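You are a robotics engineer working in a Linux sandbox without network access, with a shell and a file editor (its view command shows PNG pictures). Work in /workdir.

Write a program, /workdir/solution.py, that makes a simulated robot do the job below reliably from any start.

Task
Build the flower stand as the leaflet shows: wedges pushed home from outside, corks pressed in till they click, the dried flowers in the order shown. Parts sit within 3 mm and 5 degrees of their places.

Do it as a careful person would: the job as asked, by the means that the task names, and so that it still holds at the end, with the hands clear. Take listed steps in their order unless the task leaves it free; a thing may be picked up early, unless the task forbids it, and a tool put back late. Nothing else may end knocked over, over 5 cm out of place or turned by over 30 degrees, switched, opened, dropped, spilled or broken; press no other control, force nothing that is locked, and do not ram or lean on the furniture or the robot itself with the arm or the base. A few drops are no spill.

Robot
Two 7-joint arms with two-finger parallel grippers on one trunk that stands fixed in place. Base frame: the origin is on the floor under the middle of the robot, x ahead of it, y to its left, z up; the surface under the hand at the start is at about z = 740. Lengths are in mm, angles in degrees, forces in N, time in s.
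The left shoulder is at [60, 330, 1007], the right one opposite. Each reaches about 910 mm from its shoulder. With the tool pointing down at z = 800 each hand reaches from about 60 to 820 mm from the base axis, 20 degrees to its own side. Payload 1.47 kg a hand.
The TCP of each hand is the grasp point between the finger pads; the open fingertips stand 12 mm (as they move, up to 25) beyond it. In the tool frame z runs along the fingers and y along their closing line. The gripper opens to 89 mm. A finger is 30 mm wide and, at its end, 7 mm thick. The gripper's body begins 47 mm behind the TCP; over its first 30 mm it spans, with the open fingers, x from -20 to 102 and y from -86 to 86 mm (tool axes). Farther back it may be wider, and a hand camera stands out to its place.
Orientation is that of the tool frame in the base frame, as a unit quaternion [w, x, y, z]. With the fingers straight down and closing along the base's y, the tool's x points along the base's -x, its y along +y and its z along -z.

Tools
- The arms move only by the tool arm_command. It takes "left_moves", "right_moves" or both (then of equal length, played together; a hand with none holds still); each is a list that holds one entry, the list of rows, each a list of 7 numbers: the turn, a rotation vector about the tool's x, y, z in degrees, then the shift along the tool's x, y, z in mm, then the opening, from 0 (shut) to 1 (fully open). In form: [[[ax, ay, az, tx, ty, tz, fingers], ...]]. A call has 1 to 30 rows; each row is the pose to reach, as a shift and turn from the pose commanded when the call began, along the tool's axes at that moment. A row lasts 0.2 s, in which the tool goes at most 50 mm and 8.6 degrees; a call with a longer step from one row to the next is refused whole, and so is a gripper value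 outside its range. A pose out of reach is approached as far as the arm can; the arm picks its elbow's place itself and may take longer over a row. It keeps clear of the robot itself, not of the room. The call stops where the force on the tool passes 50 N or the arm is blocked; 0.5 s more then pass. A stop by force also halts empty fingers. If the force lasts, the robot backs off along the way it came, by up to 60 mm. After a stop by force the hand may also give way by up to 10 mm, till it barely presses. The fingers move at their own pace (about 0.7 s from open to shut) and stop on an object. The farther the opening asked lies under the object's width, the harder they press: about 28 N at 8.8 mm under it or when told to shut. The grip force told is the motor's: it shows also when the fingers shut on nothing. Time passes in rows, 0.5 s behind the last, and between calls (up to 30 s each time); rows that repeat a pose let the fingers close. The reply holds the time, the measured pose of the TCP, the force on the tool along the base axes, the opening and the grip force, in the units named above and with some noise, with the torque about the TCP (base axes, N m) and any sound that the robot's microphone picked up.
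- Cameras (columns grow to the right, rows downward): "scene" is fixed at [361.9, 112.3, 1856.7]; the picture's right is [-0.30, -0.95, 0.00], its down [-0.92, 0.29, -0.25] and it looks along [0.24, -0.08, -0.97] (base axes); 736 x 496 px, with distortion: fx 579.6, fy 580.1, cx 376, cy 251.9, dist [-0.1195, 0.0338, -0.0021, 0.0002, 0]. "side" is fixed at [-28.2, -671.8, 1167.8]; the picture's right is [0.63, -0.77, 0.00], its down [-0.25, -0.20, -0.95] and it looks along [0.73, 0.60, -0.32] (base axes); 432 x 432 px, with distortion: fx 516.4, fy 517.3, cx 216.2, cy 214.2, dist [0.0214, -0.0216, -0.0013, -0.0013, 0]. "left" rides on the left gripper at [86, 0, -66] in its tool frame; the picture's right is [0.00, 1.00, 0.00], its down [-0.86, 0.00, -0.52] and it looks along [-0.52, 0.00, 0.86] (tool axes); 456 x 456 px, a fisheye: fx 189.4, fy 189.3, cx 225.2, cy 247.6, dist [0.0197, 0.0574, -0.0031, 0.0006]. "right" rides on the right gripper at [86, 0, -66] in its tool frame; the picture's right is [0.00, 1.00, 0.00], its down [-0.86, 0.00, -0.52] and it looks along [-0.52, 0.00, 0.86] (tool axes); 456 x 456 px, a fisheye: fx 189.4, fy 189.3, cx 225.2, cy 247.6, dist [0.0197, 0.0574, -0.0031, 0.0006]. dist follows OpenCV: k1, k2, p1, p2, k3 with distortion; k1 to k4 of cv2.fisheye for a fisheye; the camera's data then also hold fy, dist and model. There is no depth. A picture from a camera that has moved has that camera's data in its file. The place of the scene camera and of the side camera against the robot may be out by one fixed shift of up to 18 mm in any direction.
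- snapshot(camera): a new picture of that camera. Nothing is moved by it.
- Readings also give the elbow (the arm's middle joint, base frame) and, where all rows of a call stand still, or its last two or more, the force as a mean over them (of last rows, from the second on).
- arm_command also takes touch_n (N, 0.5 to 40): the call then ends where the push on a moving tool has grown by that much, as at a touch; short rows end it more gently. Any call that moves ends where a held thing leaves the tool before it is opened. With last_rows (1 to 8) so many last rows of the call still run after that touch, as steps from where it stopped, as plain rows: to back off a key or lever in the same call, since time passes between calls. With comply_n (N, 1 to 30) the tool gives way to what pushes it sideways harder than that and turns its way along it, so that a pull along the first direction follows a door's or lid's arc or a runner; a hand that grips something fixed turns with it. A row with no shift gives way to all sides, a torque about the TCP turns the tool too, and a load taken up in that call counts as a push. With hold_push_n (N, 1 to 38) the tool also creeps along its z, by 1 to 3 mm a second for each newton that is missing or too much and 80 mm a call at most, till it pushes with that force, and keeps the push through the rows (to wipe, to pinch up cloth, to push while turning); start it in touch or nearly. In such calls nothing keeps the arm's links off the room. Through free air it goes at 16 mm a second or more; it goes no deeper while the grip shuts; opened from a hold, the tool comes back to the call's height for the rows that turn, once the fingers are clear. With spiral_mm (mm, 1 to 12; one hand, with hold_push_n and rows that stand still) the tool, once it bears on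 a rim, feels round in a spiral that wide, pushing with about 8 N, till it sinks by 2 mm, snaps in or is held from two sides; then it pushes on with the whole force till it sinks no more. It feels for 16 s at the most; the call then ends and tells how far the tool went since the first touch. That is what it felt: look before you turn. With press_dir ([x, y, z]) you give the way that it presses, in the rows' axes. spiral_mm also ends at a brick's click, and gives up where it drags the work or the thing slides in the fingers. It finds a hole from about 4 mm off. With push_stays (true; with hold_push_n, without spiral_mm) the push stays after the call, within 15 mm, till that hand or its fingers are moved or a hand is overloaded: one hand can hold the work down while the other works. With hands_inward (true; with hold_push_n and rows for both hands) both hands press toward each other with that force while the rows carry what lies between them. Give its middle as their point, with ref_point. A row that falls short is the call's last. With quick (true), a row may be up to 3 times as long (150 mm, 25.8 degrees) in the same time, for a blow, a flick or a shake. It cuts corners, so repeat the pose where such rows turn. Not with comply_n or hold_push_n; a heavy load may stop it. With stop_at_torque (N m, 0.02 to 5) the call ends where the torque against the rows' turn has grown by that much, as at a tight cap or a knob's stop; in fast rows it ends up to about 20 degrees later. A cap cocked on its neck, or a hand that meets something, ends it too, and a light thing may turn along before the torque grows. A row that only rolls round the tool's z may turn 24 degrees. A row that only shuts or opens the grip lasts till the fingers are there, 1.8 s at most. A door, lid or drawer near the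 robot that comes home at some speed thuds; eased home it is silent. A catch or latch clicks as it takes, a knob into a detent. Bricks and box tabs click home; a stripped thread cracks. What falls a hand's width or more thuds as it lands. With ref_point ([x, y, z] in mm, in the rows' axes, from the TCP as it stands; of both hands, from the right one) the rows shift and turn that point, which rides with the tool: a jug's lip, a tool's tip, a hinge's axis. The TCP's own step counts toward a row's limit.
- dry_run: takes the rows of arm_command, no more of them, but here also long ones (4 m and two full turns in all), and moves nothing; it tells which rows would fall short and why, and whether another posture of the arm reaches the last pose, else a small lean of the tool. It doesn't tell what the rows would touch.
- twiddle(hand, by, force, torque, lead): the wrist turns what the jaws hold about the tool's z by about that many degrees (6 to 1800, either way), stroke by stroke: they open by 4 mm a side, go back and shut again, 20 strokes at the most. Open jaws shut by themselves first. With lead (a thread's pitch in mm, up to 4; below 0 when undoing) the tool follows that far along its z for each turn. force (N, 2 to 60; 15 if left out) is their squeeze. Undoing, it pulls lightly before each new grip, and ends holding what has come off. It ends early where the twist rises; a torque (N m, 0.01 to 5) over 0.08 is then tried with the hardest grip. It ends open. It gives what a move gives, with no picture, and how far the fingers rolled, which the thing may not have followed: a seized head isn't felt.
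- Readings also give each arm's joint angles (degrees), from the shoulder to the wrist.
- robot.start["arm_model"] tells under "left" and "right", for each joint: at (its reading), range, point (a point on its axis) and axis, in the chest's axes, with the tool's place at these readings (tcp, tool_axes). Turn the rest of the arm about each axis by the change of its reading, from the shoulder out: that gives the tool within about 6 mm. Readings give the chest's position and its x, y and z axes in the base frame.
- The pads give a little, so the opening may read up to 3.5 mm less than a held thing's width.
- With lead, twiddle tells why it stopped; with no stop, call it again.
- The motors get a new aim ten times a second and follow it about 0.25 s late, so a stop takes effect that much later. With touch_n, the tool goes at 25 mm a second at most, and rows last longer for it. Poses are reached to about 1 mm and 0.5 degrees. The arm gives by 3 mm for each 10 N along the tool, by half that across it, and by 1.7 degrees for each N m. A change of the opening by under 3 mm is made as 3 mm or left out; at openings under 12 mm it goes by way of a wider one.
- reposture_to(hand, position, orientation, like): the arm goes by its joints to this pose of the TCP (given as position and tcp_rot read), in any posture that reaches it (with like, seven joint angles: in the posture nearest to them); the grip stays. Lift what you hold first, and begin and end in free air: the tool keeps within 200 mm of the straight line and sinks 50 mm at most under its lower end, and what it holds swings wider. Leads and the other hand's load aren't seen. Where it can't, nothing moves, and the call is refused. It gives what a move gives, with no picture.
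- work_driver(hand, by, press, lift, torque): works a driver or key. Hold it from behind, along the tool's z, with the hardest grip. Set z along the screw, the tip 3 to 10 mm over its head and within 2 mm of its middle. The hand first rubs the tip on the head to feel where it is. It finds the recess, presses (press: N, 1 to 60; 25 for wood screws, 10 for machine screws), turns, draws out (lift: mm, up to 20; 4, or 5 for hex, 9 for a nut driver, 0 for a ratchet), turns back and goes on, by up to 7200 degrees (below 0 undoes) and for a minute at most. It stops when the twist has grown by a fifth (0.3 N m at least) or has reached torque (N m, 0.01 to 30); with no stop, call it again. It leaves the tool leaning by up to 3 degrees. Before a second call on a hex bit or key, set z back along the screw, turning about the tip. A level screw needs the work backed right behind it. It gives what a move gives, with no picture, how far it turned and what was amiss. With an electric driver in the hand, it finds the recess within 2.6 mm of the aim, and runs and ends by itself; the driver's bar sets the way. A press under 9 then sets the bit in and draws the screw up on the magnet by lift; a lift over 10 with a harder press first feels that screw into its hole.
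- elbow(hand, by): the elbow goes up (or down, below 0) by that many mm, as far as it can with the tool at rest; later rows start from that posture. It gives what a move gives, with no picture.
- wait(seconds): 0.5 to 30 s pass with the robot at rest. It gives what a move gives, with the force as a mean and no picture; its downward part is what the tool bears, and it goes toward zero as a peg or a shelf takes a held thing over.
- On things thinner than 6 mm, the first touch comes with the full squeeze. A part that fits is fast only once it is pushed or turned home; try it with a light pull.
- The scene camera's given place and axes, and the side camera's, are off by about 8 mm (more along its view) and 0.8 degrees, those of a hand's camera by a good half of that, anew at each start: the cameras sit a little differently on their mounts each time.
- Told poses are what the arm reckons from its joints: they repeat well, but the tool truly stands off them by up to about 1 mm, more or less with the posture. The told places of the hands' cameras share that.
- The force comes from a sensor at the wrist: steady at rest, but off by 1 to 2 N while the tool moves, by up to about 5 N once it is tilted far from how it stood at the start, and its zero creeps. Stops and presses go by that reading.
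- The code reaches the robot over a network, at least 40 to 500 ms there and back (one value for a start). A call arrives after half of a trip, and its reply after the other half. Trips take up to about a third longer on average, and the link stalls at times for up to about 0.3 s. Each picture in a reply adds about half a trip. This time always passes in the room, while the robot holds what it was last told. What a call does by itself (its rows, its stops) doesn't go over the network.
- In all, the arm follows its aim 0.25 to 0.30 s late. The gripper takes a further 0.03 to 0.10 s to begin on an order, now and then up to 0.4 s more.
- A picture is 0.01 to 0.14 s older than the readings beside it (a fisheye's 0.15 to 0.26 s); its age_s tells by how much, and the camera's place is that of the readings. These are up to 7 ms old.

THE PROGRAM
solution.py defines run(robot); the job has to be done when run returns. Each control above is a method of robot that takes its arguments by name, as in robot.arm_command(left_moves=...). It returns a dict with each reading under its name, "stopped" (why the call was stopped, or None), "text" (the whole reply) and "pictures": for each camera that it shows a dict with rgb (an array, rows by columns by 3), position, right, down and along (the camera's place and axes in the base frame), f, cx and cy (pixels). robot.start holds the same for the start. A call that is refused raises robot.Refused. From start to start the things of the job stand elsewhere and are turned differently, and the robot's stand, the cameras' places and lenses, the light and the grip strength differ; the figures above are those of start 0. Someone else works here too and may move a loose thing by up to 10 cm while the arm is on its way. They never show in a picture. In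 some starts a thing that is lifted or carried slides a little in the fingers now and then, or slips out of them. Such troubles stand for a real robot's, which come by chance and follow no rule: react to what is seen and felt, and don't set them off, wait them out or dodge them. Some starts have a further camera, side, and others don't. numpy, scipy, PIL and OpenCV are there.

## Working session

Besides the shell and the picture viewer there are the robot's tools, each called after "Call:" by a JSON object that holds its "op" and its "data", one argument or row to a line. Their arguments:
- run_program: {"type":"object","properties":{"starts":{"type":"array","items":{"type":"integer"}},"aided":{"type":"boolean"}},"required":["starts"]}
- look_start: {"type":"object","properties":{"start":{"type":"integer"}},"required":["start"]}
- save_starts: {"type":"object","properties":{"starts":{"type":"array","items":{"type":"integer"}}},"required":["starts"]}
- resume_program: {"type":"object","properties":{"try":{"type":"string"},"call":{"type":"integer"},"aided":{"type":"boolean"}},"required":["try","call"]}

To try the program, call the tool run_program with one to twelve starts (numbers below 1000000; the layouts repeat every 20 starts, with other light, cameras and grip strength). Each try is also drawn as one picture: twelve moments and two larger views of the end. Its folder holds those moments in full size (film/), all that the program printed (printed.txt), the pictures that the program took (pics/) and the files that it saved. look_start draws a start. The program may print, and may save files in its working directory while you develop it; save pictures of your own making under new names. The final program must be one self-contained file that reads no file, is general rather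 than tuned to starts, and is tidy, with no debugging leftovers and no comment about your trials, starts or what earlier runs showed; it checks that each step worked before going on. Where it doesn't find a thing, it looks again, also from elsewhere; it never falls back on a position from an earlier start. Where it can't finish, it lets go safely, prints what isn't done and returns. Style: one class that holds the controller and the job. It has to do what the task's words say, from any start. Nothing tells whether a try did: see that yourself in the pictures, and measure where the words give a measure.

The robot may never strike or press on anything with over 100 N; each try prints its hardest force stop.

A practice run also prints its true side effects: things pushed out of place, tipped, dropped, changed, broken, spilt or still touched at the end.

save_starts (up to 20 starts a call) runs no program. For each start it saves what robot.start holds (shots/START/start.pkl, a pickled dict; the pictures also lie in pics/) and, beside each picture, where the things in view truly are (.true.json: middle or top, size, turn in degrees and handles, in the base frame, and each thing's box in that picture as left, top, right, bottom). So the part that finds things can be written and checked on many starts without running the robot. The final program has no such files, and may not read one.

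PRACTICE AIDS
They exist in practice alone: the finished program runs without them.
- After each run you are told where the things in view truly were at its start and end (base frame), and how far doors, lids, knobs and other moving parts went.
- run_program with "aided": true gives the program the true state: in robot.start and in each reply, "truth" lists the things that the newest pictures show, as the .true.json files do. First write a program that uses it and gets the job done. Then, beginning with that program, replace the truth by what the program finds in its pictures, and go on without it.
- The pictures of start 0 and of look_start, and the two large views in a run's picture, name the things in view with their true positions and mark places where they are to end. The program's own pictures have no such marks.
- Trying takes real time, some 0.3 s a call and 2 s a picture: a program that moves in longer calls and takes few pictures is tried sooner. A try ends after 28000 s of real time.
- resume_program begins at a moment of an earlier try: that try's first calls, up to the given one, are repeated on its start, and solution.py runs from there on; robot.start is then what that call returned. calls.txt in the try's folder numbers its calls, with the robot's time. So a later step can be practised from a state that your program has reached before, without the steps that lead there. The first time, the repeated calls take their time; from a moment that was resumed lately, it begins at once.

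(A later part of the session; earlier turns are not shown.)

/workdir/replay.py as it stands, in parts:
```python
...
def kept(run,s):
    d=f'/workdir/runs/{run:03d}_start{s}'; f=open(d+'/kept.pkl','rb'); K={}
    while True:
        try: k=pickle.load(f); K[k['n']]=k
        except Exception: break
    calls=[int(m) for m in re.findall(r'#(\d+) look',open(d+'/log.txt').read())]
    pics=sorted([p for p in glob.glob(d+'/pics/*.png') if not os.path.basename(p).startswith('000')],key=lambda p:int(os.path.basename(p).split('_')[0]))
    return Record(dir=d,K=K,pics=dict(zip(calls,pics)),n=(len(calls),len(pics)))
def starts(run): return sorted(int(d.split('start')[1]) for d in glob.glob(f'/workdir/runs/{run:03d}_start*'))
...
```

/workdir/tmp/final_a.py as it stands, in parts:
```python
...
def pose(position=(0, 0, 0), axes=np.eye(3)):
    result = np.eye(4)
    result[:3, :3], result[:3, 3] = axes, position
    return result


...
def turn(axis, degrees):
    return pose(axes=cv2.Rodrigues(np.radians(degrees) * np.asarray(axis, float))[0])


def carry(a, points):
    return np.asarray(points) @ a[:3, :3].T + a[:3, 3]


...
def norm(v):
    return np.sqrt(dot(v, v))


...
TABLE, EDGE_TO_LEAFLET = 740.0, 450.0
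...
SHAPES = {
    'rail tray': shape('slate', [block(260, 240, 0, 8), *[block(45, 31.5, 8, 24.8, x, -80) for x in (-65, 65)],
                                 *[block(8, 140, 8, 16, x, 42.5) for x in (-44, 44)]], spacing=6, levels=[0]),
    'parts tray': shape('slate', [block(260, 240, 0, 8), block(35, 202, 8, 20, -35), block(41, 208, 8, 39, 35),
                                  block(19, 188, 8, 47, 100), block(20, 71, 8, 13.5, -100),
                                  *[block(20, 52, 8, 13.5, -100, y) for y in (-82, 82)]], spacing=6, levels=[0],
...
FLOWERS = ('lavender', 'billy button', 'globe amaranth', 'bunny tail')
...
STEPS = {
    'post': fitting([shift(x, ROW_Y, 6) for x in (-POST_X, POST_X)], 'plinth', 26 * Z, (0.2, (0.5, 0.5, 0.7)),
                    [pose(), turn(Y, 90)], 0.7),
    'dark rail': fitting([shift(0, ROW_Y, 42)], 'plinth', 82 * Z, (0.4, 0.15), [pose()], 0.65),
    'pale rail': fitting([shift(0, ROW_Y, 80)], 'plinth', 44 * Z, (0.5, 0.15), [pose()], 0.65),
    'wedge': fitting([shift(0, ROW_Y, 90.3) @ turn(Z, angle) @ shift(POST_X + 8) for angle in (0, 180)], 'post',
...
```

Call:
{"op": "run_program", "data": {
  "starts": [200,201,202,203,204,205,206,207,208,209,210,211],
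  "aided": false
}}

```text
start 200: the program ran to its end; ended at 1213 s after 553 calls; force stops 0; side effects: none; picture: runs/021_start200/film.png
truly, at the start (base frame, mm): stand plinth middle [575.0, 46.0, 751.0], turned 174.0 degrees; slate sign middle [500.0, -270.0, 763.0], turned -90.0 degrees; stepped post middle [601.0, 281.0, 802.0], turned -136.0 degrees; stepped post middle [739.0, 156.0, 794.0], turned -156.0 degrees; dark rail middle [669.0, 417.0, 761.0], turned -19.0 degrees; pale rail middle [641.0, 337.0, 761.0], turned -19.0 degrees; wedge middle [500.0, -188.0, 758.0], turned 90.0 degrees; wedge middle [457.0, -297.0, 750.0], turned 78.0 degrees; glass tube middle [779.0, -112.0, 752.0], turned 127.0 degrees; glass tube middle [458.0, -356.0, 786.0], turned 140.0 degrees; glass tube middle [529.0, -336.0, 794.0], turned 39.0 degrees; glass tube middle [530.0, -444.0, 753.0], turned 178.0 degrees; lavender stem middle [701.0, -297.0, 830.0], turned -90.0 degrees; billy button stem middle [701.0, -185.0, 819.0], turned -90.0 degrees; globe amaranth stem middle [701.0, -353.0, 820.0], turned -90.0 degrees; bunny tail stem middle [701.0, -241.0, 826.0], turned -90.0 degrees
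truly, at the end (base frame, mm): stand plinth middle [532.0, 44.0, 751.0], turned -69.0 degrees; slate sign middle [496.0, 31.0, 767.0], turned -69.0 degrees; stepped post middle [586.0, -46.0, 800.0], turned -69.0 degrees; stepped post middle [511.0, 147.0, 800.0], turned 111.0 degrees; dark rail middle [549.0, 51.0, 787.0], turned -69.0 degrees; pale rail middle [549.0, 51.0, 825.0], turned -69.0 degrees; wedge middle [588.0, -49.0, 840.0], turned -69.0 degrees; wedge middle [510.0, 150.0, 840.0], turned 111.0 degrees; glass tube middle [524.0, 112.0, 808.0], turned 89.0 degrees; glass tube middle [541.0, 72.0, 808.0], turned -150.0 degrees; glass tube middle [573.0, -10.0, 808.0], turned 96.0 degrees; glass tube middle [557.0, 31.0, 808.0], turned -104.0 degrees; lavender stem middle [524.0, 112.0, 848.0], turned -99.0 degrees; billy button stem middle [540.0, 72.0, 837.0], turned 28.0 degrees; globe amaranth stem middle [557.0, 31.0, 838.0], turned -69.0 degrees; bunny tail stem middle [573.0, -10.0, 844.0], turned -56.0 degrees
The flower stand is built.

start 201: the program ran to its end; ended at 1260 s after 562 calls; force stops 0; side effects: none; picture: runs/021_start201/film.png
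truly, at the start (base frame, mm): stand plinth middle [657.0, 78.0, 751.0], turned 172.0 degrees; slate sign middle [500.0, -220.0, 763.0], turned -90.0 degrees; stepped post middle [520.0, 154.0, 748.0], turned -27.0 degrees; stepped post middle [578.0, 269.0, 802.0], turned 123.0 degrees; dark rail middle [560.0, 452.0, 761.0], turned 7.0 degrees; pale rail middle [569.0, 367.0, 761.0], turned 7.0 degrees; wedge middle [594.0, -178.0, 758.0], turned -75.0 degrees; wedge middle [631.0, -357.0, 750.0], turned 36.0 degrees; glass tube middle [657.0, -85.0, 786.0], turned -173.0 degrees; glass tube middle [555.0, -409.0, 752.0], turned 177.0 degrees; glass tube middle [635.0, -248.0, 794.0], turned -90.0 degrees; glass tube middle [458.0, -177.0, 786.0], turned 74.0 degrees; lavender stem middle [702.0, -246.0, 830.0], turned -90.0 degrees; billy button stem middle [701.0, -134.0, 819.0], turned -90.0 degrees; globe amaranth stem middle [701.0, -302.0, 820.0], turned -90.0 degrees; bunny tail stem middle [701.0, -190.0, 826.0], turned -90.0 degrees
truly, at the end (base frame, mm): stand plinth middle [520.0, 76.0, 751.0], turned -64.0 degrees; slate sign middle [486.0, 60.0, 767.0], turned -64.0 degrees; stepped post middle [491.0, 177.0, 800.0], turned 116.0 degrees; stepped post middle [581.0, -10.0, 800.0], turned 116.0 degrees; dark rail middle [537.0, 84.0, 787.0], turned 116.0 degrees; pale rail middle [537.0, 84.0, 825.0], turned 116.0 degrees; wedge middle [490.0, 180.0, 840.0], turned 116.0 degrees; wedge middle [583.0, -13.0, 840.0], turned -64.0 degrees; glass tube middle [566.0, 25.0, 808.0], turned -144.0 degrees; glass tube middle [547.0, 64.0, 808.0], turned -66.0 degrees; glass tube middle [508.0, 144.0, 808.0], turned -16.0 degrees; glass tube middle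 [527.0, 104.0, 808.0], turned 127.0 degrees; lavender stem middle [508.0, 145.0, 848.0], turned -8.0 degrees; billy button stem middle [527.0, 104.0, 837.0], turned -34.0 degrees; globe amaranth stem middle [547.0, 63.0, 838.0], turned -50.0 degrees; bunny tail stem middle [566.0, 25.0, 844.0], turned -75.0 degrees
The flower stand is built.

start 202: the program ran to its end; ended at 991 s after 538 calls; force stops 0; side effects: none; picture: runs/021_start202/film.png
truly, at the start (base frame, mm): stand plinth middle [610.0, -82.0, 751.0], turned -173.0 degrees; slate sign middle [550.0, -320.0, 763.0], turned -90.0 degrees; stepped post middle [547.0, 112.0, 794.0], turned -162.0 degrees; stepped post middle [601.0, 184.0, 802.0], turned 82.0 degrees; dark rail middle [628.0, 370.0, 761.0], turned 0.0 degrees; pale rail middle [628.0, 285.0, 761.0], turned 0.0 degrees; wedge middle [505.0, -387.0, 750.0], turned 53.0 degrees; wedge middle [576.0, -374.0, 758.0], turned -99.0 degrees; glass tube middle [649.0, -241.0, 794.0], turned 57.0 degrees; glass tube middle [685.0, -292.0, 794.0], turned -90.0 degrees; glass tube middle [648.0, -359.0, 794.0], turned 124.0 degrees; glass tube middle [675.0, -455.0, 786.0], turned 91.0 degrees; lavender stem middle [752.0, -346.0, 830.0], turned -90.0 degrees; billy button stem middle [751.0, -234.0, 819.0], turned -90.0 degrees; globe amaranth stem middle [751.0, -402.0, 820.0], turned -90.0 degrees; bunny tail stem middle [752.0, -290.0, 826.0], turned -90.0 degrees
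truly, at the end (base frame, mm): stand plinth middle [588.0, -31.0, 751.0], turned -73.0 degrees; slate sign middle [551.0, -42.0, 767.0], turned -73.0 degrees; stepped post middle [635.0, -125.0, 800.0], turned -73.0 degrees; stepped post middle [575.0, 73.0, 800.0], turned 107.0 degrees; dark rail middle [605.0, -26.0, 787.0], turned -73.0 degrees; pale rail middle [605.0, -26.0, 825.0], turned -73.0 degrees; wedge middle [574.0, 76.0, 840.0], turned 107.0 degrees; wedge middle [637.0, -128.0, 840.0], turned -73.0 degrees; glass tube middle [612.0, -47.0, 808.0], turned 70.0 degrees; glass tube middle [599.0, -5.0, 808.0], turned -45.0 degrees; glass tube middle [624.0, -88.0, 808.0], turned 178.0 degrees; glass tube middle [587.0, 37.0, 808.0], turned 128.0 degrees; lavender stem middle [586.0, 39.0, 848.0], turned -132.0 degrees; billy button stem middle [599.0, -5.0, 837.0], turned 0.0 degrees; globe amaranth stem middle [612.0, -47.0, 838.0], turned -63.0 degrees; bunny tail stem middle [624.0, -88.0, 844.0], turned -78.0 degrees
The flower stand is built.

start 203: the program ran to its end; ended at 1279 s after 545 calls; force stops 0; side effects: none; picture: runs/021_start203/film.png
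truly, at the start (base frame, mm): stand plinth middle [622.0, -47.0, 751.0], turned -3.0 degrees; slate sign middle [500.0, -370.0, 763.0], turned -90.0 degrees; stepped post middle [628.0, 161.0, 802.0], turned 160.0 degrees; stepped post middle [528.0, 67.0, 794.0], turned 131.0 degrees; dark rail middle [581.0, 312.0, 761.0], turned 7.0 degrees; pale rail middle [592.0, 228.0, 761.0], turned 7.0 degrees; wedge middle [453.0, -269.0, 745.0], turned 59.0 degrees; wedge middle [466.0, -316.0, 757.0], turned 162.0 degrees; glass tube middle [698.0, -237.0, 786.0], turned -180.0 degrees; glass tube middle [521.0, -288.0, 794.0], turned 121.0 degrees; glass tube middle [535.0, -348.0, 794.0], turned 146.0 degrees; glass tube middle [660.0, -489.0, 794.0], turned 26.0 degrees; lavender stem middle [701.0, -397.0, 830.0], turned -90.0 degrees; billy button stem middle [701.0, -285.0, 819.0], turned -90.0 degrees; globe amaranth stem middle [701.0, -453.0, 820.0], turned -90.0 degrees; bunny tail stem middle [701.0, -341.0, 826.0], turned -90.0 degrees
truly, at the end (base frame, mm): stand plinth middle [522.0, -74.0, 751.0], turned -85.0 degrees; slate sign middle [484.0, -77.0, 767.0], turned 95.0 degrees; stepped post middle [531.0, 31.0, 800.0], turned 95.0 degrees; stepped post middle [548.0, -176.0, 800.0], turned 95.0 degrees; dark rail middle [540.0, -72.0, 787.0], turned -85.0 degrees; pale rail middle [540.0, -72.0, 825.0], turned -85.0 degrees; wedge middle [549.0, -179.0, 840.0], turned -85.0 degrees; wedge middle [531.0, 34.0, 840.0], turned 95.0 degrees; glass tube middle [546.0, -138.0, 808.0], turned -179.0 degrees; glass tube middle [538.0, -50.0, 808.0], turned 162.0 degrees; glass tube middle [541.0, -94.0, 808.0], turned -104.0 degrees; glass tube middle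 [535.0, -6.0, 808.0], turned 91.0 degrees; lavender stem middle [534.0, -6.0, 848.0], turned 12.0 degrees; billy button stem middle [538.0, -50.0, 837.0], turned 16.0 degrees; globe amaranth stem middle [542.0, -94.0, 838.0], turned -27.0 degrees; bunny tail stem middle [545.0, -138.0, 844.0], turned -46.0 degrees
The flower stand is built.

start 204: the program ran to its end; ended at 937 s after 457 calls; force stops 0; side effects: none; picture: runs/021_start204/film.png
truly, at the start (base frame, mm): stand plinth middle [662.0, 113.0, 751.0], turned 70.0 degrees; slate sign middle [500.0, -170.0, 763.0], turned -90.0 degrees; stepped post middle [566.0, 317.0, 802.0], turned 175.0 degrees; stepped post middle [735.0, 327.0, 794.0], turned 8.0 degrees; dark rail middle [562.0, 481.0, 761.0], turned -2.0 degrees; pale rail middle [558.0, 396.0, 761.0], turned -2.0 degrees; wedge middle [452.0, -179.0, 754.0], turned -11.0 degrees; wedge middle [595.0, -298.0, 756.0], turned 77.0 degrees; glass tube middle [635.0, -86.0, 794.0], turned -90.0 degrees; glass tube middle [635.0, -142.0, 794.0], turned -90.0 degrees; glass tube middle [596.0, -215.0, 794.0], turned -173.0 degrees; glass tube middle [635.0, -254.0, 794.0], turned -90.0 degrees; lavender stem middle [702.0, -196.0, 830.0], turned -90.0 degrees; billy button stem middle [701.0, -84.0, 819.0], turned -90.0 degrees; globe amaranth stem middle [701.0, -252.0, 820.0], turned -90.0 degrees; bunny tail stem middle [701.0, -140.0, 826.0], turned -90.0 degrees
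truly, at the end (base frame, mm): stand plinth middle [534.0, 98.0, 751.0], turned -49.0 degrees; slate sign middle [505.0, 73.0, 767.0], turned -49.0 degrees; stepped post middle [480.0, 188.0, 800.0], turned -49.0 degrees; stepped post middle [616.0, 31.0, 800.0], turned -49.0 degrees; dark rail middle [549.0, 110.0, 787.0], turned -49.0 degrees; pale rail middle [549.0, 110.0, 825.0], turned -49.0 degrees; wedge middle [478.0, 190.0, 840.0], turned 131.0 degrees; wedge middle [619.0, 29.0, 840.0], turned -49.0 degrees; glass tube middle [535.0, 126.0, 808.0], turned -164.0 degrees; glass tube middle [506.0, 159.0, 808.0], turned 28.0 degrees; glass tube middle [593.0, 59.0, 808.0], turned -160.0 degrees; glass tube middle [564.0, 93.0, 808.0], turned -77.0 degrees; lavender stem middle [505.0, 159.0, 848.0], turned 141.0 degrees; billy button stem middle [535.0, 126.0, 837.0], turned -102.0 degrees; globe amaranth stem middle [564.0, 93.0, 838.0], turned -155.0 degrees; bunny tail stem middle [593.0, 59.0, 844.0], turned 126.0 degrees
The flower stand is built.

start 205: the program ran to its end; ended at 1461 s after 591 calls; force stops 0; side effects: none; picture: runs/021_start205/film.png
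truly, at the start (base frame, mm): stand plinth middle [567.0, 72.0, 751.0], turned 30.0 degrees; slate sign middle [500.0, -220.0, 763.0], turned -90.0 degrees; stepped post middle [551.0, 257.0, 802.0], turned 118.0 degrees; stepped post middle [667.0, 313.0, 802.0], turned -10.0 degrees; dark rail middle [641.0, 462.0, 761.0], turned 11.0 degrees; pale rail middle [658.0, 379.0, 761.0], turned 11.0 degrees; wedge middle [747.0, -160.0, 750.0], turned 138.0 degrees; wedge middle [591.0, -359.0, 743.0], turned -21.0 degrees; glass tube middle [679.0, -409.0, 753.0], turned 180.0 degrees; glass tube middle [736.0, -408.0, 753.0], turned -176.0 degrees; glass tube middle [729.0, -87.0, 786.0], turned -4.0 degrees; glass tube middle [635.0, -304.0, 794.0], turned -90.0 degrees; lavender stem middle [701.0, -246.0, 830.0], turned -90.0 degrees; billy button stem middle [701.0, -134.0, 819.0], turned -90.0 degrees; globe amaranth stem middle [701.0, -302.0, 820.0], turned -90.0 degrees; bunny tail stem middle [701.0, -190.0, 826.0], turned -90.0 degrees
truly, at the end (base frame, mm): stand plinth middle [530.0, 65.0, 751.0], turned -49.0 degrees; slate sign middle [502.0, 41.0, 767.0], turned -49.0 degrees; stepped post middle [476.0, 155.0, 800.0], turned 131.0 degrees; stepped post middle [612.0, -1.0, 800.0], turned -49.0 degrees; dark rail middle [544.0, 77.0, 787.0], turned -49.0 degrees; pale rail middle [544.0, 77.0, 825.0], turned -49.0 degrees; wedge middle [474.0, 158.0, 840.0], turned 131.0 degrees; wedge middle [615.0, -3.0, 840.0], turned -49.0 degrees; glass tube middle [529.0, 94.0, 808.0], turned 47.0 degrees; glass tube middle [587.0, 27.0, 808.0], turned -68.0 degrees; glass tube middle [501.0, 126.0, 808.0], turned 34.0 degrees; glass tube middle [558.0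, 61.0, 808.0], turned -41.0 degrees; lavender stem middle [500.0, 125.0, 848.0], turned 84.0 degrees; billy button stem middle [529.0, 94.0, 837.0], turned 60.0 degrees; globe amaranth stem middle [558.0, 61.0, 838.0], turned -73.0 degrees; bunny tail stem middle [587.0, 26.0, 844.0], turned -20.0 degrees
The flower stand is built.

start 206: the program ran to its end; ended at 1237 s after 536 calls; force stops 0; side effects: none; picture: runs/021_start206/film.png
truly, at the start (base frame, mm): stand plinth middle [643.0, 23.0, 751.0], turned 58.0 degrees; slate sign middle [500.0, -270.0, 763.0], turned -90.0 degrees; stepped post middle [461.0, 222.0, 794.0], turned 103.0 degrees; stepped post middle [649.0, 268.0, 802.0], turned -81.0 degrees; dark rail middle [657.0, 406.0, 761.0], turned -1.0 degrees; pale rail middle [656.0, 321.0, 761.0], turned -1.0 degrees; wedge middle [462.0, -183.0, 756.0], turned 169.0 degrees; wedge middle [667.0, -318.0, 758.0], turned 77.0 degrees; glass tube middle [455.0, -397.0, 786.0], turned -129.0 degrees; glass tube middle [743.0, -237.0, 786.0], turned -166.0 degrees; glass tube middle [473.0, -341.0, 794.0], turned -151.0 degrees; glass tube middle [518.0, -403.0, 786.0], turned -76.0 degrees; lavender stem middle [702.0, -296.0, 830.0], turned -90.0 degrees; billy button stem middle [701.0, -184.0, 819.0], turned -90.0 degrees; globe amaranth stem middle [701.0, -352.0, 820.0], turned -90.0 degrees; bunny tail stem middle [702.0, -240.0, 826.0], turned -90.0 degrees
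truly, at the end (base frame, mm): stand plinth middle [523.0, 25.0, 751.0], turned -70.0 degrees; slate sign middle [487.0, 12.0, 767.0], turned -70.0 degrees; stepped post middle [576.0, -67.0, 800.0], turned -70.0 degrees; stepped post middle [505.0, 128.0, 800.0], turned 110.0 degrees; dark rail middle [540.0, 31.0, 787.0], turned -70.0 degrees; pale rail middle [541.0, 31.0, 825.0], turned -70.0 degrees; wedge middle [504.0, 131.0, 840.0], turned 110.0 degrees; wedge middle [577.0, -70.0, 840.0], turned -70.0 degrees; glass tube middle [562.0, -30.0, 808.0], turned -77.0 degrees; glass tube middle [518.0, 92.0, 808.0], turned -48.0 degrees; glass tube middle [548.0, 11.0, 808.0], turned -28.0 degrees; glass tube middle [534.0, 52.0, 808.0], turned -31.0 degrees; lavender stem middle [518.0, 93.0, 848.0], turned -16.0 degrees; billy button stem middle [533.0, 52.0, 837.0], turned -38.0 degrees; globe amaranth stem middle [549.0, 11.0, 838.0], turned -134.0 degrees; bunny tail stem middle [562.0, -30.0, 844.0], turned -28.0 degrees
The flower stand is built.

start 207: the program ran to its end; ended at 1461 s after 609 calls; force stops 0; side effects: none; picture: runs/021_start207/film.png
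truly, at the start (base frame, mm): stand plinth middle [678.0, 122.0, 751.0], turned 38.0 degrees; slate sign middle [493.0, -167.0, 763.0], turned -86.0 degrees; stepped post middle [596.0, 316.0, 802.0], turned 9.0 degrees; stepped post middle [813.0, 334.0, 748.0], turned 14.0 degrees; dark rail middle [608.0, 491.0, 761.0], turned -3.0 degrees; pale rail middle [604.0, 406.0, 761.0], turned -3.0 degrees; wedge middle [516.0, -141.0, 758.0], turned 83.0 degrees; wedge middle [523.0, -286.0, 758.0], turned 81.0 degrees; glass tube middle [598.0, -230.0, 794.0], turned -81.0 degrees; glass tube middle [493.0, 18.0, 753.0], turned -1.0 degrees; glass tube middle [745.0, -220.0, 786.0], turned 142.0 degrees; glass tube middle [461.0, -95.0, 794.0], turned 166.0 degrees; lavender stem middle [696.0, -180.0, 830.0], turned -86.0 degrees; billy button stem middle [688.0, -69.0, 819.0], turned -86.0 degrees; globe amaranth stem middle [699.0, -236.0, 820.0], turned -86.0 degrees; bunny tail stem middle [692.0, -125.0, 826.0], turned -86.0 degrees
truly, at the end (base frame, mm): stand plinth middle [542.0, 123.0, 751.0], turned -37.0 degrees; slate sign middle [519.0, 92.0, 767.0], turned -37.0 degrees; stepped post middle [470.0, 200.0, 800.0], turned -37.0 degrees; stepped post middle [636.0, 75.0, 800.0], turned -37.0 degrees; dark rail middle [553.0, 137.0, 787.0], turned -37.0 degrees; pale rail middle [553.0, 137.0, 825.0], turned -37.0 degrees; wedge middle [467.0, 201.0, 840.0], turned 143.0 degrees; wedge middle [638.0, 73.0, 840.0], turned -37.0 degrees; glass tube middle [570.0, 124.0, 808.0], turned -20.0 degrees; glass tube middle [606.0, 97.0, 808.0], turned -119.0 degrees; glass tube middle [501.0, 177.0, 808.0], turned 85.0 degrees; glass tube middle [535.0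, 151.0, 808.0], turned -166.0 degrees; lavender stem middle [501.0, 176.0, 848.0], turned 123.0 degrees; billy button stem middle [536.0, 151.0, 837.0], turned 147.0 degrees; globe amaranth stem middle [569.0, 124.0, 838.0], turned 2.0 degrees; bunny tail stem middle [606.0, 97.0, 844.0], turned -52.0 degrees
The flower stand is built.

start 208: the program ran to its end; ended at 1158 s after 491 calls; force stops 0; side effects: none; picture: runs/021_start208/film.png
truly, at the start (base frame, mm): stand plinth middle [569.0, 44.0, 751.0], turned -154.0 degrees; slate sign middle [500.0, -220.0, 763.0], turned -90.0 degrees; stepped post middle [488.0, 258.0, 802.0], turned 151.0 degrees; stepped post middle [542.0, 253.0, 802.0], turned -179.0 degrees; dark rail middle [562.0, 457.0, 761.0], turned 1.0 degrees; pale rail middle [563.0, 372.0, 761.0], turned 1.0 degrees; wedge middle [461.0, -183.0, 755.0], turned 167.0 degrees; wedge middle [501.0, -358.0, 743.0], turned -159.0 degrees; glass tube middle [592.0, -110.0, 794.0], turned 69.0 degrees; glass tube middle [722.0, -88.0, 786.0], turned 31.0 degrees; glass tube middle [548.0, -86.0, 786.0], turned -96.0 degrees; glass tube middle [744.0, -306.0, 786.0], turned -163.0 degrees; lavender stem middle [701.0, -247.0, 830.0], turned -90.0 degrees; billy button stem middle [701.0, -135.0, 819.0], turned -90.0 degrees; globe amaranth stem middle [701.0, -303.0, 820.0], turned -90.0 degrees; bunny tail stem middle [701.0, -191.0, 826.0], turned -90.0 degrees
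truly, at the end (base frame, mm): stand plinth middle [510.0, 55.0, 751.0], turned -72.0 degrees; slate sign middle [473.0, 43.0, 767.0], turned -72.0 degrees; stepped post middle [559.0, -38.0, 800.0], turned 108.0 degrees; stepped post middle [493.0, 159.0, 800.0], turned -71.0 degrees; dark rail middle [526.0, 60.0, 787.0], turned 108.0 degrees; pale rail middle [527.0, 60.0, 825.0], turned 108.0 degrees; wedge middle [493.0, 162.0, 840.0], turned 109.0 degrees; wedge middle [560.0, -41.0, 840.0], turned -72.0 degrees; glass tube middle [534.0, 39.0, 808.0], turned 121.0 degrees; glass tube middle [547.0, -2.0, 808.0], turned 31.0 degrees; glass tube middle [520.0, 81.0, 808.0], turned 127.0 degrees; glass tube middle [506.0, 123.0, 808.0], turned -47.0 degrees; lavender stem middle [507.0, 122.0, 848.0], turned -174.0 degrees; billy button stem middle [520.0, 81.0, 837.0], turned -51.0 degrees; globe amaranth stem middle [534.0, 38.0, 838.0], turned -27.0 degrees; bunny tail stem middle [546.0, -2.0, 844.0], turned -30.0 degrees
The flower stand is built.

start 209: the program ran to its end; ended at 1601 s after 646 calls; force stops 0; side effects: none; picture: runs/021_start209/film.png
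truly, at the start (base frame, mm): stand plinth middle [561.0, 39.0, 751.0], turned 108.0 degrees; slate sign middle [500.0, -270.0, 763.0], turned -90.0 degrees; stepped post middle [723.0, 205.0, 794.0], turned 5.0 degrees; stepped post middle [590.0, 218.0, 802.0], turned -93.0 degrees; dark rail middle [555.0, 405.0, 761.0], turned 3.0 degrees; pale rail middle [559.0, 320.0, 761.0], turned 3.0 degrees; wedge middle [673.0, -300.0, 758.0], turned 89.0 degrees; wedge middle [455.0, -391.0, 743.0], turned 109.0 degrees; glass tube middle [482.0, -101.0, 753.0], turned 13.0 degrees; glass tube middle [699.0, -104.0, 753.0], turned -15.0 degrees; glass tube middle [596.0, -178.0, 794.0], turned 92.0 degrees; glass tube middle [659.0, -404.0, 786.0], turned -18.0 degrees; lavender stem middle [702.0, -296.0, 830.0], turned -90.0 degrees; billy button stem middle [701.0, -184.0, 819.0], turned -90.0 degrees; globe amaranth stem middle [701.0, -352.0, 820.0], turned -90.0 degrees; bunny tail stem middle [702.0, -240.0, 826.0], turned -90.0 degrees
truly, at the end (base frame, mm): stand plinth middle [567.0, 38.0, 751.0], turned -53.0 degrees; slate sign middle [536.0, 15.0, 767.0], turned -53.0 degrees; stepped post middle [643.0, -34.0, 800.0], turned 127.0 degrees; stepped post middle [519.0, 133.0, 800.0], turned -53.0 degrees; dark rail middle [582.0, 49.0, 787.0], turned -53.0 degrees; pale rail middle [581.0, 49.0, 825.0], turned -54.0 degrees; wedge middle [517.0, 135.0, 840.0], turned 126.0 degrees; wedge middle [644.0, -37.0, 840.0], turned -53.0 degrees; glass tube middle [542.0, 102.0, 808.0], turned 100.0 degrees; glass tube middle [621.0, -4.0, 808.0], turned -141.0 degrees; glass tube middle [595.0, 31.0, 808.0], turned 56.0 degrees; glass tube middle [569.0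, 67.0, 808.0], turned 1.0 degrees; lavender stem middle [543.0, 101.0, 848.0], turned 127.0 degrees; billy button stem middle [568.0, 67.0, 837.0], turned -91.0 degrees; globe amaranth stem middle [596.0, 31.0, 838.0], turned -104.0 degrees; bunny tail stem middle [621.0, -6.0, 844.0], turned -47.0 degrees
The flower stand is built.

start 210: the program ran to its end; ended at 1120 s after 464 calls; force stops 0; side effects: none; picture: runs/021_start210/film.png
truly, at the start (base frame, mm): stand plinth middle [681.0, 54.0, 751.0], turned 111.0 degrees; slate sign middle [550.0, -220.0, 763.0], turned -90.0 degrees; stepped post middle [536.0, 256.0, 802.0], turned -70.0 degrees; stepped post middle [614.0, 273.0, 802.0], turned -73.0 degrees; dark rail middle [621.0, 444.0, 761.0], turned -6.0 degrees; pale rail middle [612.0, 360.0, 761.0], turned -6.0 degrees; wedge middle [568.0, -157.0, 758.0], turned 63.0 degrees; wedge middle [711.0, -352.0, 750.0], turned -155.0 degrees; glass tube middle [522.0, -134.0, 794.0], turned -8.0 degrees; glass tube middle [685.0, -192.0, 794.0], turned -90.0 degrees; glass tube middle [685.0, -248.0, 794.0], turned -90.0 degrees; glass tube middle [791.0, -348.0, 786.0], turned 4.0 degrees; lavender stem middle [752.0, -246.0, 830.0], turned -90.0 degrees; billy button stem middle [751.0, -134.0, 819.0], turned -90.0 degrees; globe amaranth stem middle [751.0, -302.0, 820.0], turned -90.0 degrees; bunny tail stem middle [751.0, -190.0, 826.0], turned -90.0 degrees
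truly, at the end (base frame, mm): stand plinth middle [575.0, 29.0, 751.0], turned -57.0 degrees; slate sign middle [542.0, 9.0, 767.0], turned -57.0 degrees; stepped post middle [646.0, -49.0, 800.0], turned 123.0 degrees; stepped post middle [534.0, 126.0, 800.0], turned 123.0 degrees; dark rail middle [591.0, 38.0, 787.0], turned -57.0 degrees; pale rail middle [590.0, 39.0, 825.0], turned -57.0 degrees; wedge middle [648.0, -51.0, 840.0], turned -57.0 degrees; wedge middle [531.0, 129.0, 840.0], turned 123.0 degrees; glass tube middle [579.0, 56.0, 808.0], turned 4.0 degrees; glass tube middle [603.0, 20.0, 808.0], turned 6.0 degrees; glass tube middle [627.0, -17.0, 808.0], turned -100.0 degrees; glass tube middle [555.0, 93.0, 808.0], turned 24.0 degrees; lavender stem middle [555.0, 93.0, 848.0], turned -112.0 degrees; billy button stem middle [579.0, 56.0, 837.0], turned -45.0 degrees; globe amaranth stem middle [603.0, 19.0, 838.0], turned -63.0 degrees; bunny tail stem middle [627.0, -17.0, 844.0], turned -67.0 degrees
The flower stand is built.

start 211: the program ran to its end; ended at 1075 s after 465 calls; force stops 0; side effects: none; picture: runs/021_start211/film.png
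truly, at the start (base frame, mm): stand plinth middle [673.0, 58.0, 751.0], turned -161.0 degrees; slate sign middle [500.0, -220.0, 763.0], turned -90.0 degrees; stepped post middle [718.0, 206.0, 794.0], turned -122.0 degrees; stepped post middle [639.0, 270.0, 802.0], turned 147.0 degrees; dark rail middle [590.0, 455.0, 761.0], turned 7.0 degrees; pale rail middle [601.0, 371.0, 761.0], turned 7.0 degrees; wedge middle [458.0, -159.0, 755.0], turned 23.0 degrees; wedge middle [455.0, -317.0, 754.0], turned -32.0 degrees; glass tube middle [691.0, -51.0, 753.0], turned 178.0 degrees; glass tube middle [635.0, -192.0, 794.0], turned -90.0 degrees; glass tube middle [598.0, -292.0, 794.0], turned 93.0 degrees; glass tube middle [577.0, -352.0, 786.0], turned -80.0 degrees; lavender stem middle [701.0, -247.0, 830.0], turned -90.0 degrees; billy button stem middle [701.0, -135.0, 819.0], turned -90.0 degrees; globe amaranth stem middle [701.0, -303.0, 820.0], turned -90.0 degrees; bunny tail stem middle [701.0, -191.0, 826.0], turned -90.0 degrees
truly, at the end (base frame, mm): stand plinth middle [542.0, 74.0, 751.0], turned -60.0 degrees; slate sign middle [509.0, 55.0, 767.0], turned -60.0 degrees; stepped post middle [506.0, 173.0, 800.0], turned -60.0 degrees; stepped post middle [610.0, -7.0, 800.0], turned -60.0 degrees; dark rail middle [558.0, 83.0, 787.0], turned -60.0 degrees; pale rail middle [558.0, 83.0, 825.0], turned -60.0 degrees; wedge middle [504.0, 176.0, 840.0], turned 120.0 degrees; wedge middle [612.0, -9.0, 840.0], turned -60.0 degrees; glass tube middle [547.0, 103.0, 808.0], turned -89.0 degrees; glass tube middle [525.0, 141.0, 808.0], turned -23.0 degrees; glass tube middle [591.0, 26.0, 808.0], turned 135.0 degrees; glass tube middle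 [569.0, 65.0, 808.0], turned 31.0 degrees; lavender stem middle [526.0, 142.0, 848.0], turned -145.0 degrees; billy button stem middle [547.0, 104.0, 837.0], turned -36.0 degrees; globe amaranth stem middle [569.0, 64.0, 838.0], turned -36.0 degrees; bunny tail stem middle [591.0, 27.0, 844.0], turned -86.0 degrees
The flower stand is built.
```

```bash
cd /workdir; md5sum solution.py tmp/final_a.py; ls runs/021_start200 runs/021_start200/film; cat > tmp/t47.py <<'E'
from replay import *
# order: plinth, sign, post, post, dark, pale, wedge, wedge (x y z yaw); 4 tubes, lavender, billy, amaranth, bunny (x y z)
D={
200:"532 44 751 -69;496 31 767 -69;586 -46 800 -69;511 147 800 111;549 51 787 -69;549 51 825 -69;588 -49 840 -69;510 150 840 111;524 112 808;541 72 808;573 -10 808;557 31 808;524 112 848;540 72 837;557 31 838;573 -10 844",
201:"520 76 751 -64;486 60 767 -64;491 177 800 116;581 -10 800 116;537 84 787 116;537 84 825 116;490 180 840 116;583 -13 840 -64;566 25 808;547 64 808;508 144 808;527 104 808;508 145 848;527 104 837;547 63 838;566 25 844",
202:"588 -31 751 -73;551 -42 767 -73;635 -125 800 -73;575 73 800 107;605 -26 787 -73;605 -26 825 -73;574 76 840 107;637 -128 840 -73;612 -47 808;599 -5 808;624 -88 808;587 37 808;586 39 848;599 -5 837;612 -47 838;624 -88 844",
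203:"522 -74 751 -85;484 -77 767 95;531 31 800 95;548 -176 800 95;540 -72 787 -85;540 -72 825 -85;549 -179 840 -85;531 34 840 95;546 -138 808;538 -50 808;541 -94 808;535 -6 808;534 -6 848;538 -50 837;542 -94 838;545 -138 844",
204:"534 98 751 -49;505 73 767 -49;480 188 800 -49;616 31 800 -49;549 110 787 -49;549 110 825 -49;478 190 840 131;619 29 840 -49;535 126 808;506 159 808;593 59 808;564 93 808;505 159 848;535 126 837;564 93 838;593 59 844",
205:"530 65 751 -49;502 41 767 -49;476 155 800 131;612 -1 800 -49;544 77 787 -49;544 77 825 -49;474 158 840 131;615 -3 840 -49;529 94 808;587 27 808;501 126 808;558 61 808;500 125 848;529 94 837;558 61 838;587 26 844",
206:"523 25 751 -70;487 12 767 -70;576 -67 800 -70;505 128 800 110;540 31 787 -70;541 31 825 -70;504 131 840 110;577 -70 840 -70;562 -30 808;518 92 808;548 11 808;534 52 808;518 93 848;533 52 837;549 11 838;562 -30 844",
207:"542 123 751 -37;519 92 767 -37;470 200 800 -37;636 75 800 -37;553 137 787 -37;553 137 825 -37;467 201 840 143;638 73 840 -37;570 124 808;606 97 808;501 177 808;535 151 808;501 176 848;536 151 837;569 124 838;606 97 844",
208:"510 55 751 -72;473 43 767 -72;559 -38 800 108;493 159 800 -71;526 60 787 108;527 60 825 108;493 162 840 109;560 -41 840 -72;534 39 808;547 -2 808;520 81 808;506 123 808;507 122 848;520 81 837;534 38 838;546 -2 844",
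209:"567 38 751 -53;536 15 767 -53;643 -34 800 127;519 133 800 -53;582 49 787 -53;581 49 825 -54;517 135 840 126;644 -37 840 -53;542 102 808;621 -4 808;595 31 808;569 67 808;543 101 848;568 67 837;596 31 838;621 -6 844",
210:"575 29 751 -57;542 9 767 -57;646 -49 800 123;534 126 800 123;591 38 787 -57;590 39 825 -57;648 -51 840 -57;531 129 840 123;579 56 808;603 20 808;627 -17 808;555 93 808;555 93 848;579 56 837;603 19 838;627 -17 844",
211:"542 74 751 -60;509 55 767 -60;506 173 800 -60;610 -7 800 -60;558 83 787 -60;558 83 825 -60;504 176 840 120;612 -9 840 -60;547 103 808;525 141 808;591 26 808;569 65 808;526 142 848;547 104 837;569 64 838;591 27 844"}
K=['sign','post','post','dark rail','pale rail','wedge','wedge']+['tube']*4+list(FLOWERS)
for s,d in D.items():
    R=[np.array(r.split(),float) for r in d.split(';')]; P=pose((*R[0][:2],TABLE))@turn(Z,R[0][3]); E={}; A=0
    for k,r in zip(K,R[1:]):
        c=SHAPES[k].corners; c=(c.min(0)+c.max(0))/2
        E[k]=max(E.get(k,0),min(norm(carry(P@seat,c)-r[:3]) for seat in STEPS[k].seats))
        if len(r)>3: A=max(A,abs((r[3]-R[0][3]+90)%180-90))
    w=max(E,key=E.get); print(s,'worst %.1f mm (%s)'%(E[w],w),'turn %.0f'%A,'wedge to wedge %.1f'%norm(R[6][:3]-R[7][:3]))
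E
./py tmp/t47.py
```

```text
43bb123ff0035cf8c1478fd22205569a  solution.py
43bb123ff0035cf8c1478fd22205569a  tmp/final_a.py
runs/021_start200:
calls.txt
film
film.png
pics
printed.txt
solution.py

runs/021_start200/film:
00_0s.png
01_57s.png
02_92s.png
03_138s.png
04_198s.png
05_287s.png
06_357s.png
07_513s.png
08_714s.png
09_891s.png
10_1043s.png
11_1213s.png
200 worst 1.7 mm (bunny tail) turn 0 wedge to wedge 213.7
201 worst 2.3 mm (lavender) turn 0 wedge to wedge 214.2
202 worst 2.0 mm (lavender) turn 0 wedge to wedge 213.5
203 worst 1.4 mm (lavender) turn 0 wedge to wedge 213.8
204 worst 2.6 mm (bunny tail) turn 0 wedge to wedge 214.0
205 worst 2.0 mm (lavender) turn 0 wedge to wedge 214.0
206 worst 2.0 mm (globe amaranth) turn 0 wedge to wedge 213.8
207 worst 1.8 mm (lavender) turn 0 wedge to wedge 213.6
208 worst 2.0 mm (post) turn 1 wedge to wedge 213.8
209 worst 2.4 mm (bunny tail) turn 1 wedge to wedge 213.8
210 worst 2.0 mm (globe amaranth) turn 0 wedge to wedge 214.7
211 worst 2.6 mm (lavender) turn 0 wedge to wedge 214.2
```

```bash
cd /workdir; grep -n -i "FLOWERS\|def stem\|def flower" src/1*.py | cut -c1-210; grep -n "'tube'\|'cork'" src/12_kit.py src/10_build.py src/15_free.py | cut -c1-220; cat > tmp/t48.py <<'E'
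from replay import *
for run in (16,20):
  for s in starts(run):
    R=kept(run,s); H={f:[] for f in FLOWERS}
    for n,k in R.K.items():
        for v in k['views']:
            for t in v['truth']:
                f=t['name'][:-5]
                if f in H and any(o['kind']==f and (o['seat'] is not None) for o in k['things']):
                    if not H[f] or H[f][-1][1]!=t['tilt']: H[f].append((int(k['state']['time']),t['tilt']))
    print(run,s,' | '.join(f[:4]+' '+' '.join('%d'%x[1] for x in H[f]) for f in H))
E
./py tmp/t48.py
```

```text
src/12_kit.py:34:def stem_shape(colour, length, width, head):
src/12_kit.py:76:FLOWERS = ('lavender', 'billy button', 'globe amaranth', 'bunny tail')
src/12_kit.py:77:KIT = (*LARGE_THINGS, 'post', 'post', *FLOWERS, *['tube'] * 4, *['cork'] * 4, 'wedge', 'wedge', 'sign')
src/12_kit.py:84:            **{flower: ('parts tray', [shift(100, y, 8) for y in TRAY_Y]) for flower in FLOWERS}}
src/17_grasp.py:24:def stem_grasps(neck):
src/17_grasp.py:75:    **{flower: stem_grasps(SHAPES[flower].neck) for flower in FLOWERS},
src/17_grasp.py:112:       for flower, x in zip(FLOWERS, TUBE_X)},
src/12_kit.py:64:    'tube': shape('glass', [rod(25, 7, 92), rod(18, 1, 7)], spacing=3, rests=[turn(Y, 90), turn(Y, 72)], order=24,
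src/12_kit.py:66:    'cork': shape('oak', [rod(28, 0, 11), rod(19, -10, 0)], [turned((17, -10), (21, -6), (21, 0), (28, 0), (28, 11))],
src/12_kit.py:77:KIT = (*LARGE_THINGS, 'post', 'post', *FLOWERS, *['tube'] * 4, *['cork'] * 4, 'wedge', 'wedge', 'sign')
16 141 lave 4 | bill 6 | glob 5 | bunn 5
16 143 lave 2 1 | bill 5 | glob 5 6 5 | bunn 5
16 145 lave 1 2 1 2 | bill 4 5 | glob 4 5 | bunn 4 3
16 148 lave 2 | bill 2 | glob 6 | bunn 5 6
16 149 lave 3 4 | bill 3 | glob 3 4 | bunn 4
16 150 lave 5 4 5 | bill 5 | glob 5 6 5 | bunn 6 5
16 151 lave 2 | bill 5 6 | glob 5 6 | bunn 5
16 152 lave 2 | bill 5 | glob 6 | bunn 3
16 153 lave 2 | bill 6 | glob 5 6 | bunn 6 5
16 154 lave 2 | bill 5 | glob 5 6 5 6 | bunn 5
16 157 lave  | bill  | glob  | bunn 
16 160 lave 2 | bill 5 6 5 | glob 6 5 6 | bunn 4
20 162 lave 1 | bill 6 5 | glob 5 | bunn 3
20 164 lave 1 | bill 3 2 3 | glob 5 6 | bunn 3 5 6
20 165 lave 2 3 | bill 4 5 4 | glob 5 4 | bunn 2 1
20 166 lave 3 4 | bill 2 | glob 3 4 3 | bunn 2 0 1
20 167 lave 5 | bill 5 | glob 5 | bunn 5
20 169 lave  | bill  | glob  | bunn 
20 172 lave 1 | bill 6 | glob 5 | bunn 5
20 175 lave 1 | bill  | glob  | bunn 
20 176 lave 1 2 | bill 5 | glob 3 5 | bunn 3 2 3
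20 177 lave 2 | bill 1 | glob 2 | bunn 3 4
20 178 lave 2 3 | bill 5 | glob 5 6 | bunn 6 5 6
20 179 lave 3 | bill 5 6 | glob 5 | bunn 3
```

```bash
cd /workdir; ./py - <<'E'
import cv2,glob,numpy as np,os
ims=[]
for s in range(200,212):
    P=sorted(glob.glob(f'/workdir/runs/021_start{s}/pics/*.png'),key=lambda p:int(os.path.basename(p).split('_')[0]))
    im=cv2.imread(P[-1])[20:330,60:400]; cv2.putText(im,str(s),(4,16),0,.5,(0,0,255),2); ims.append(im)
cv2.imwrite('/workdir/tmp/o.png',np.vstack([np.hstack(ims[i:i+4]) for i in (0,4,8)]))
E
```

```text
(no output)
```

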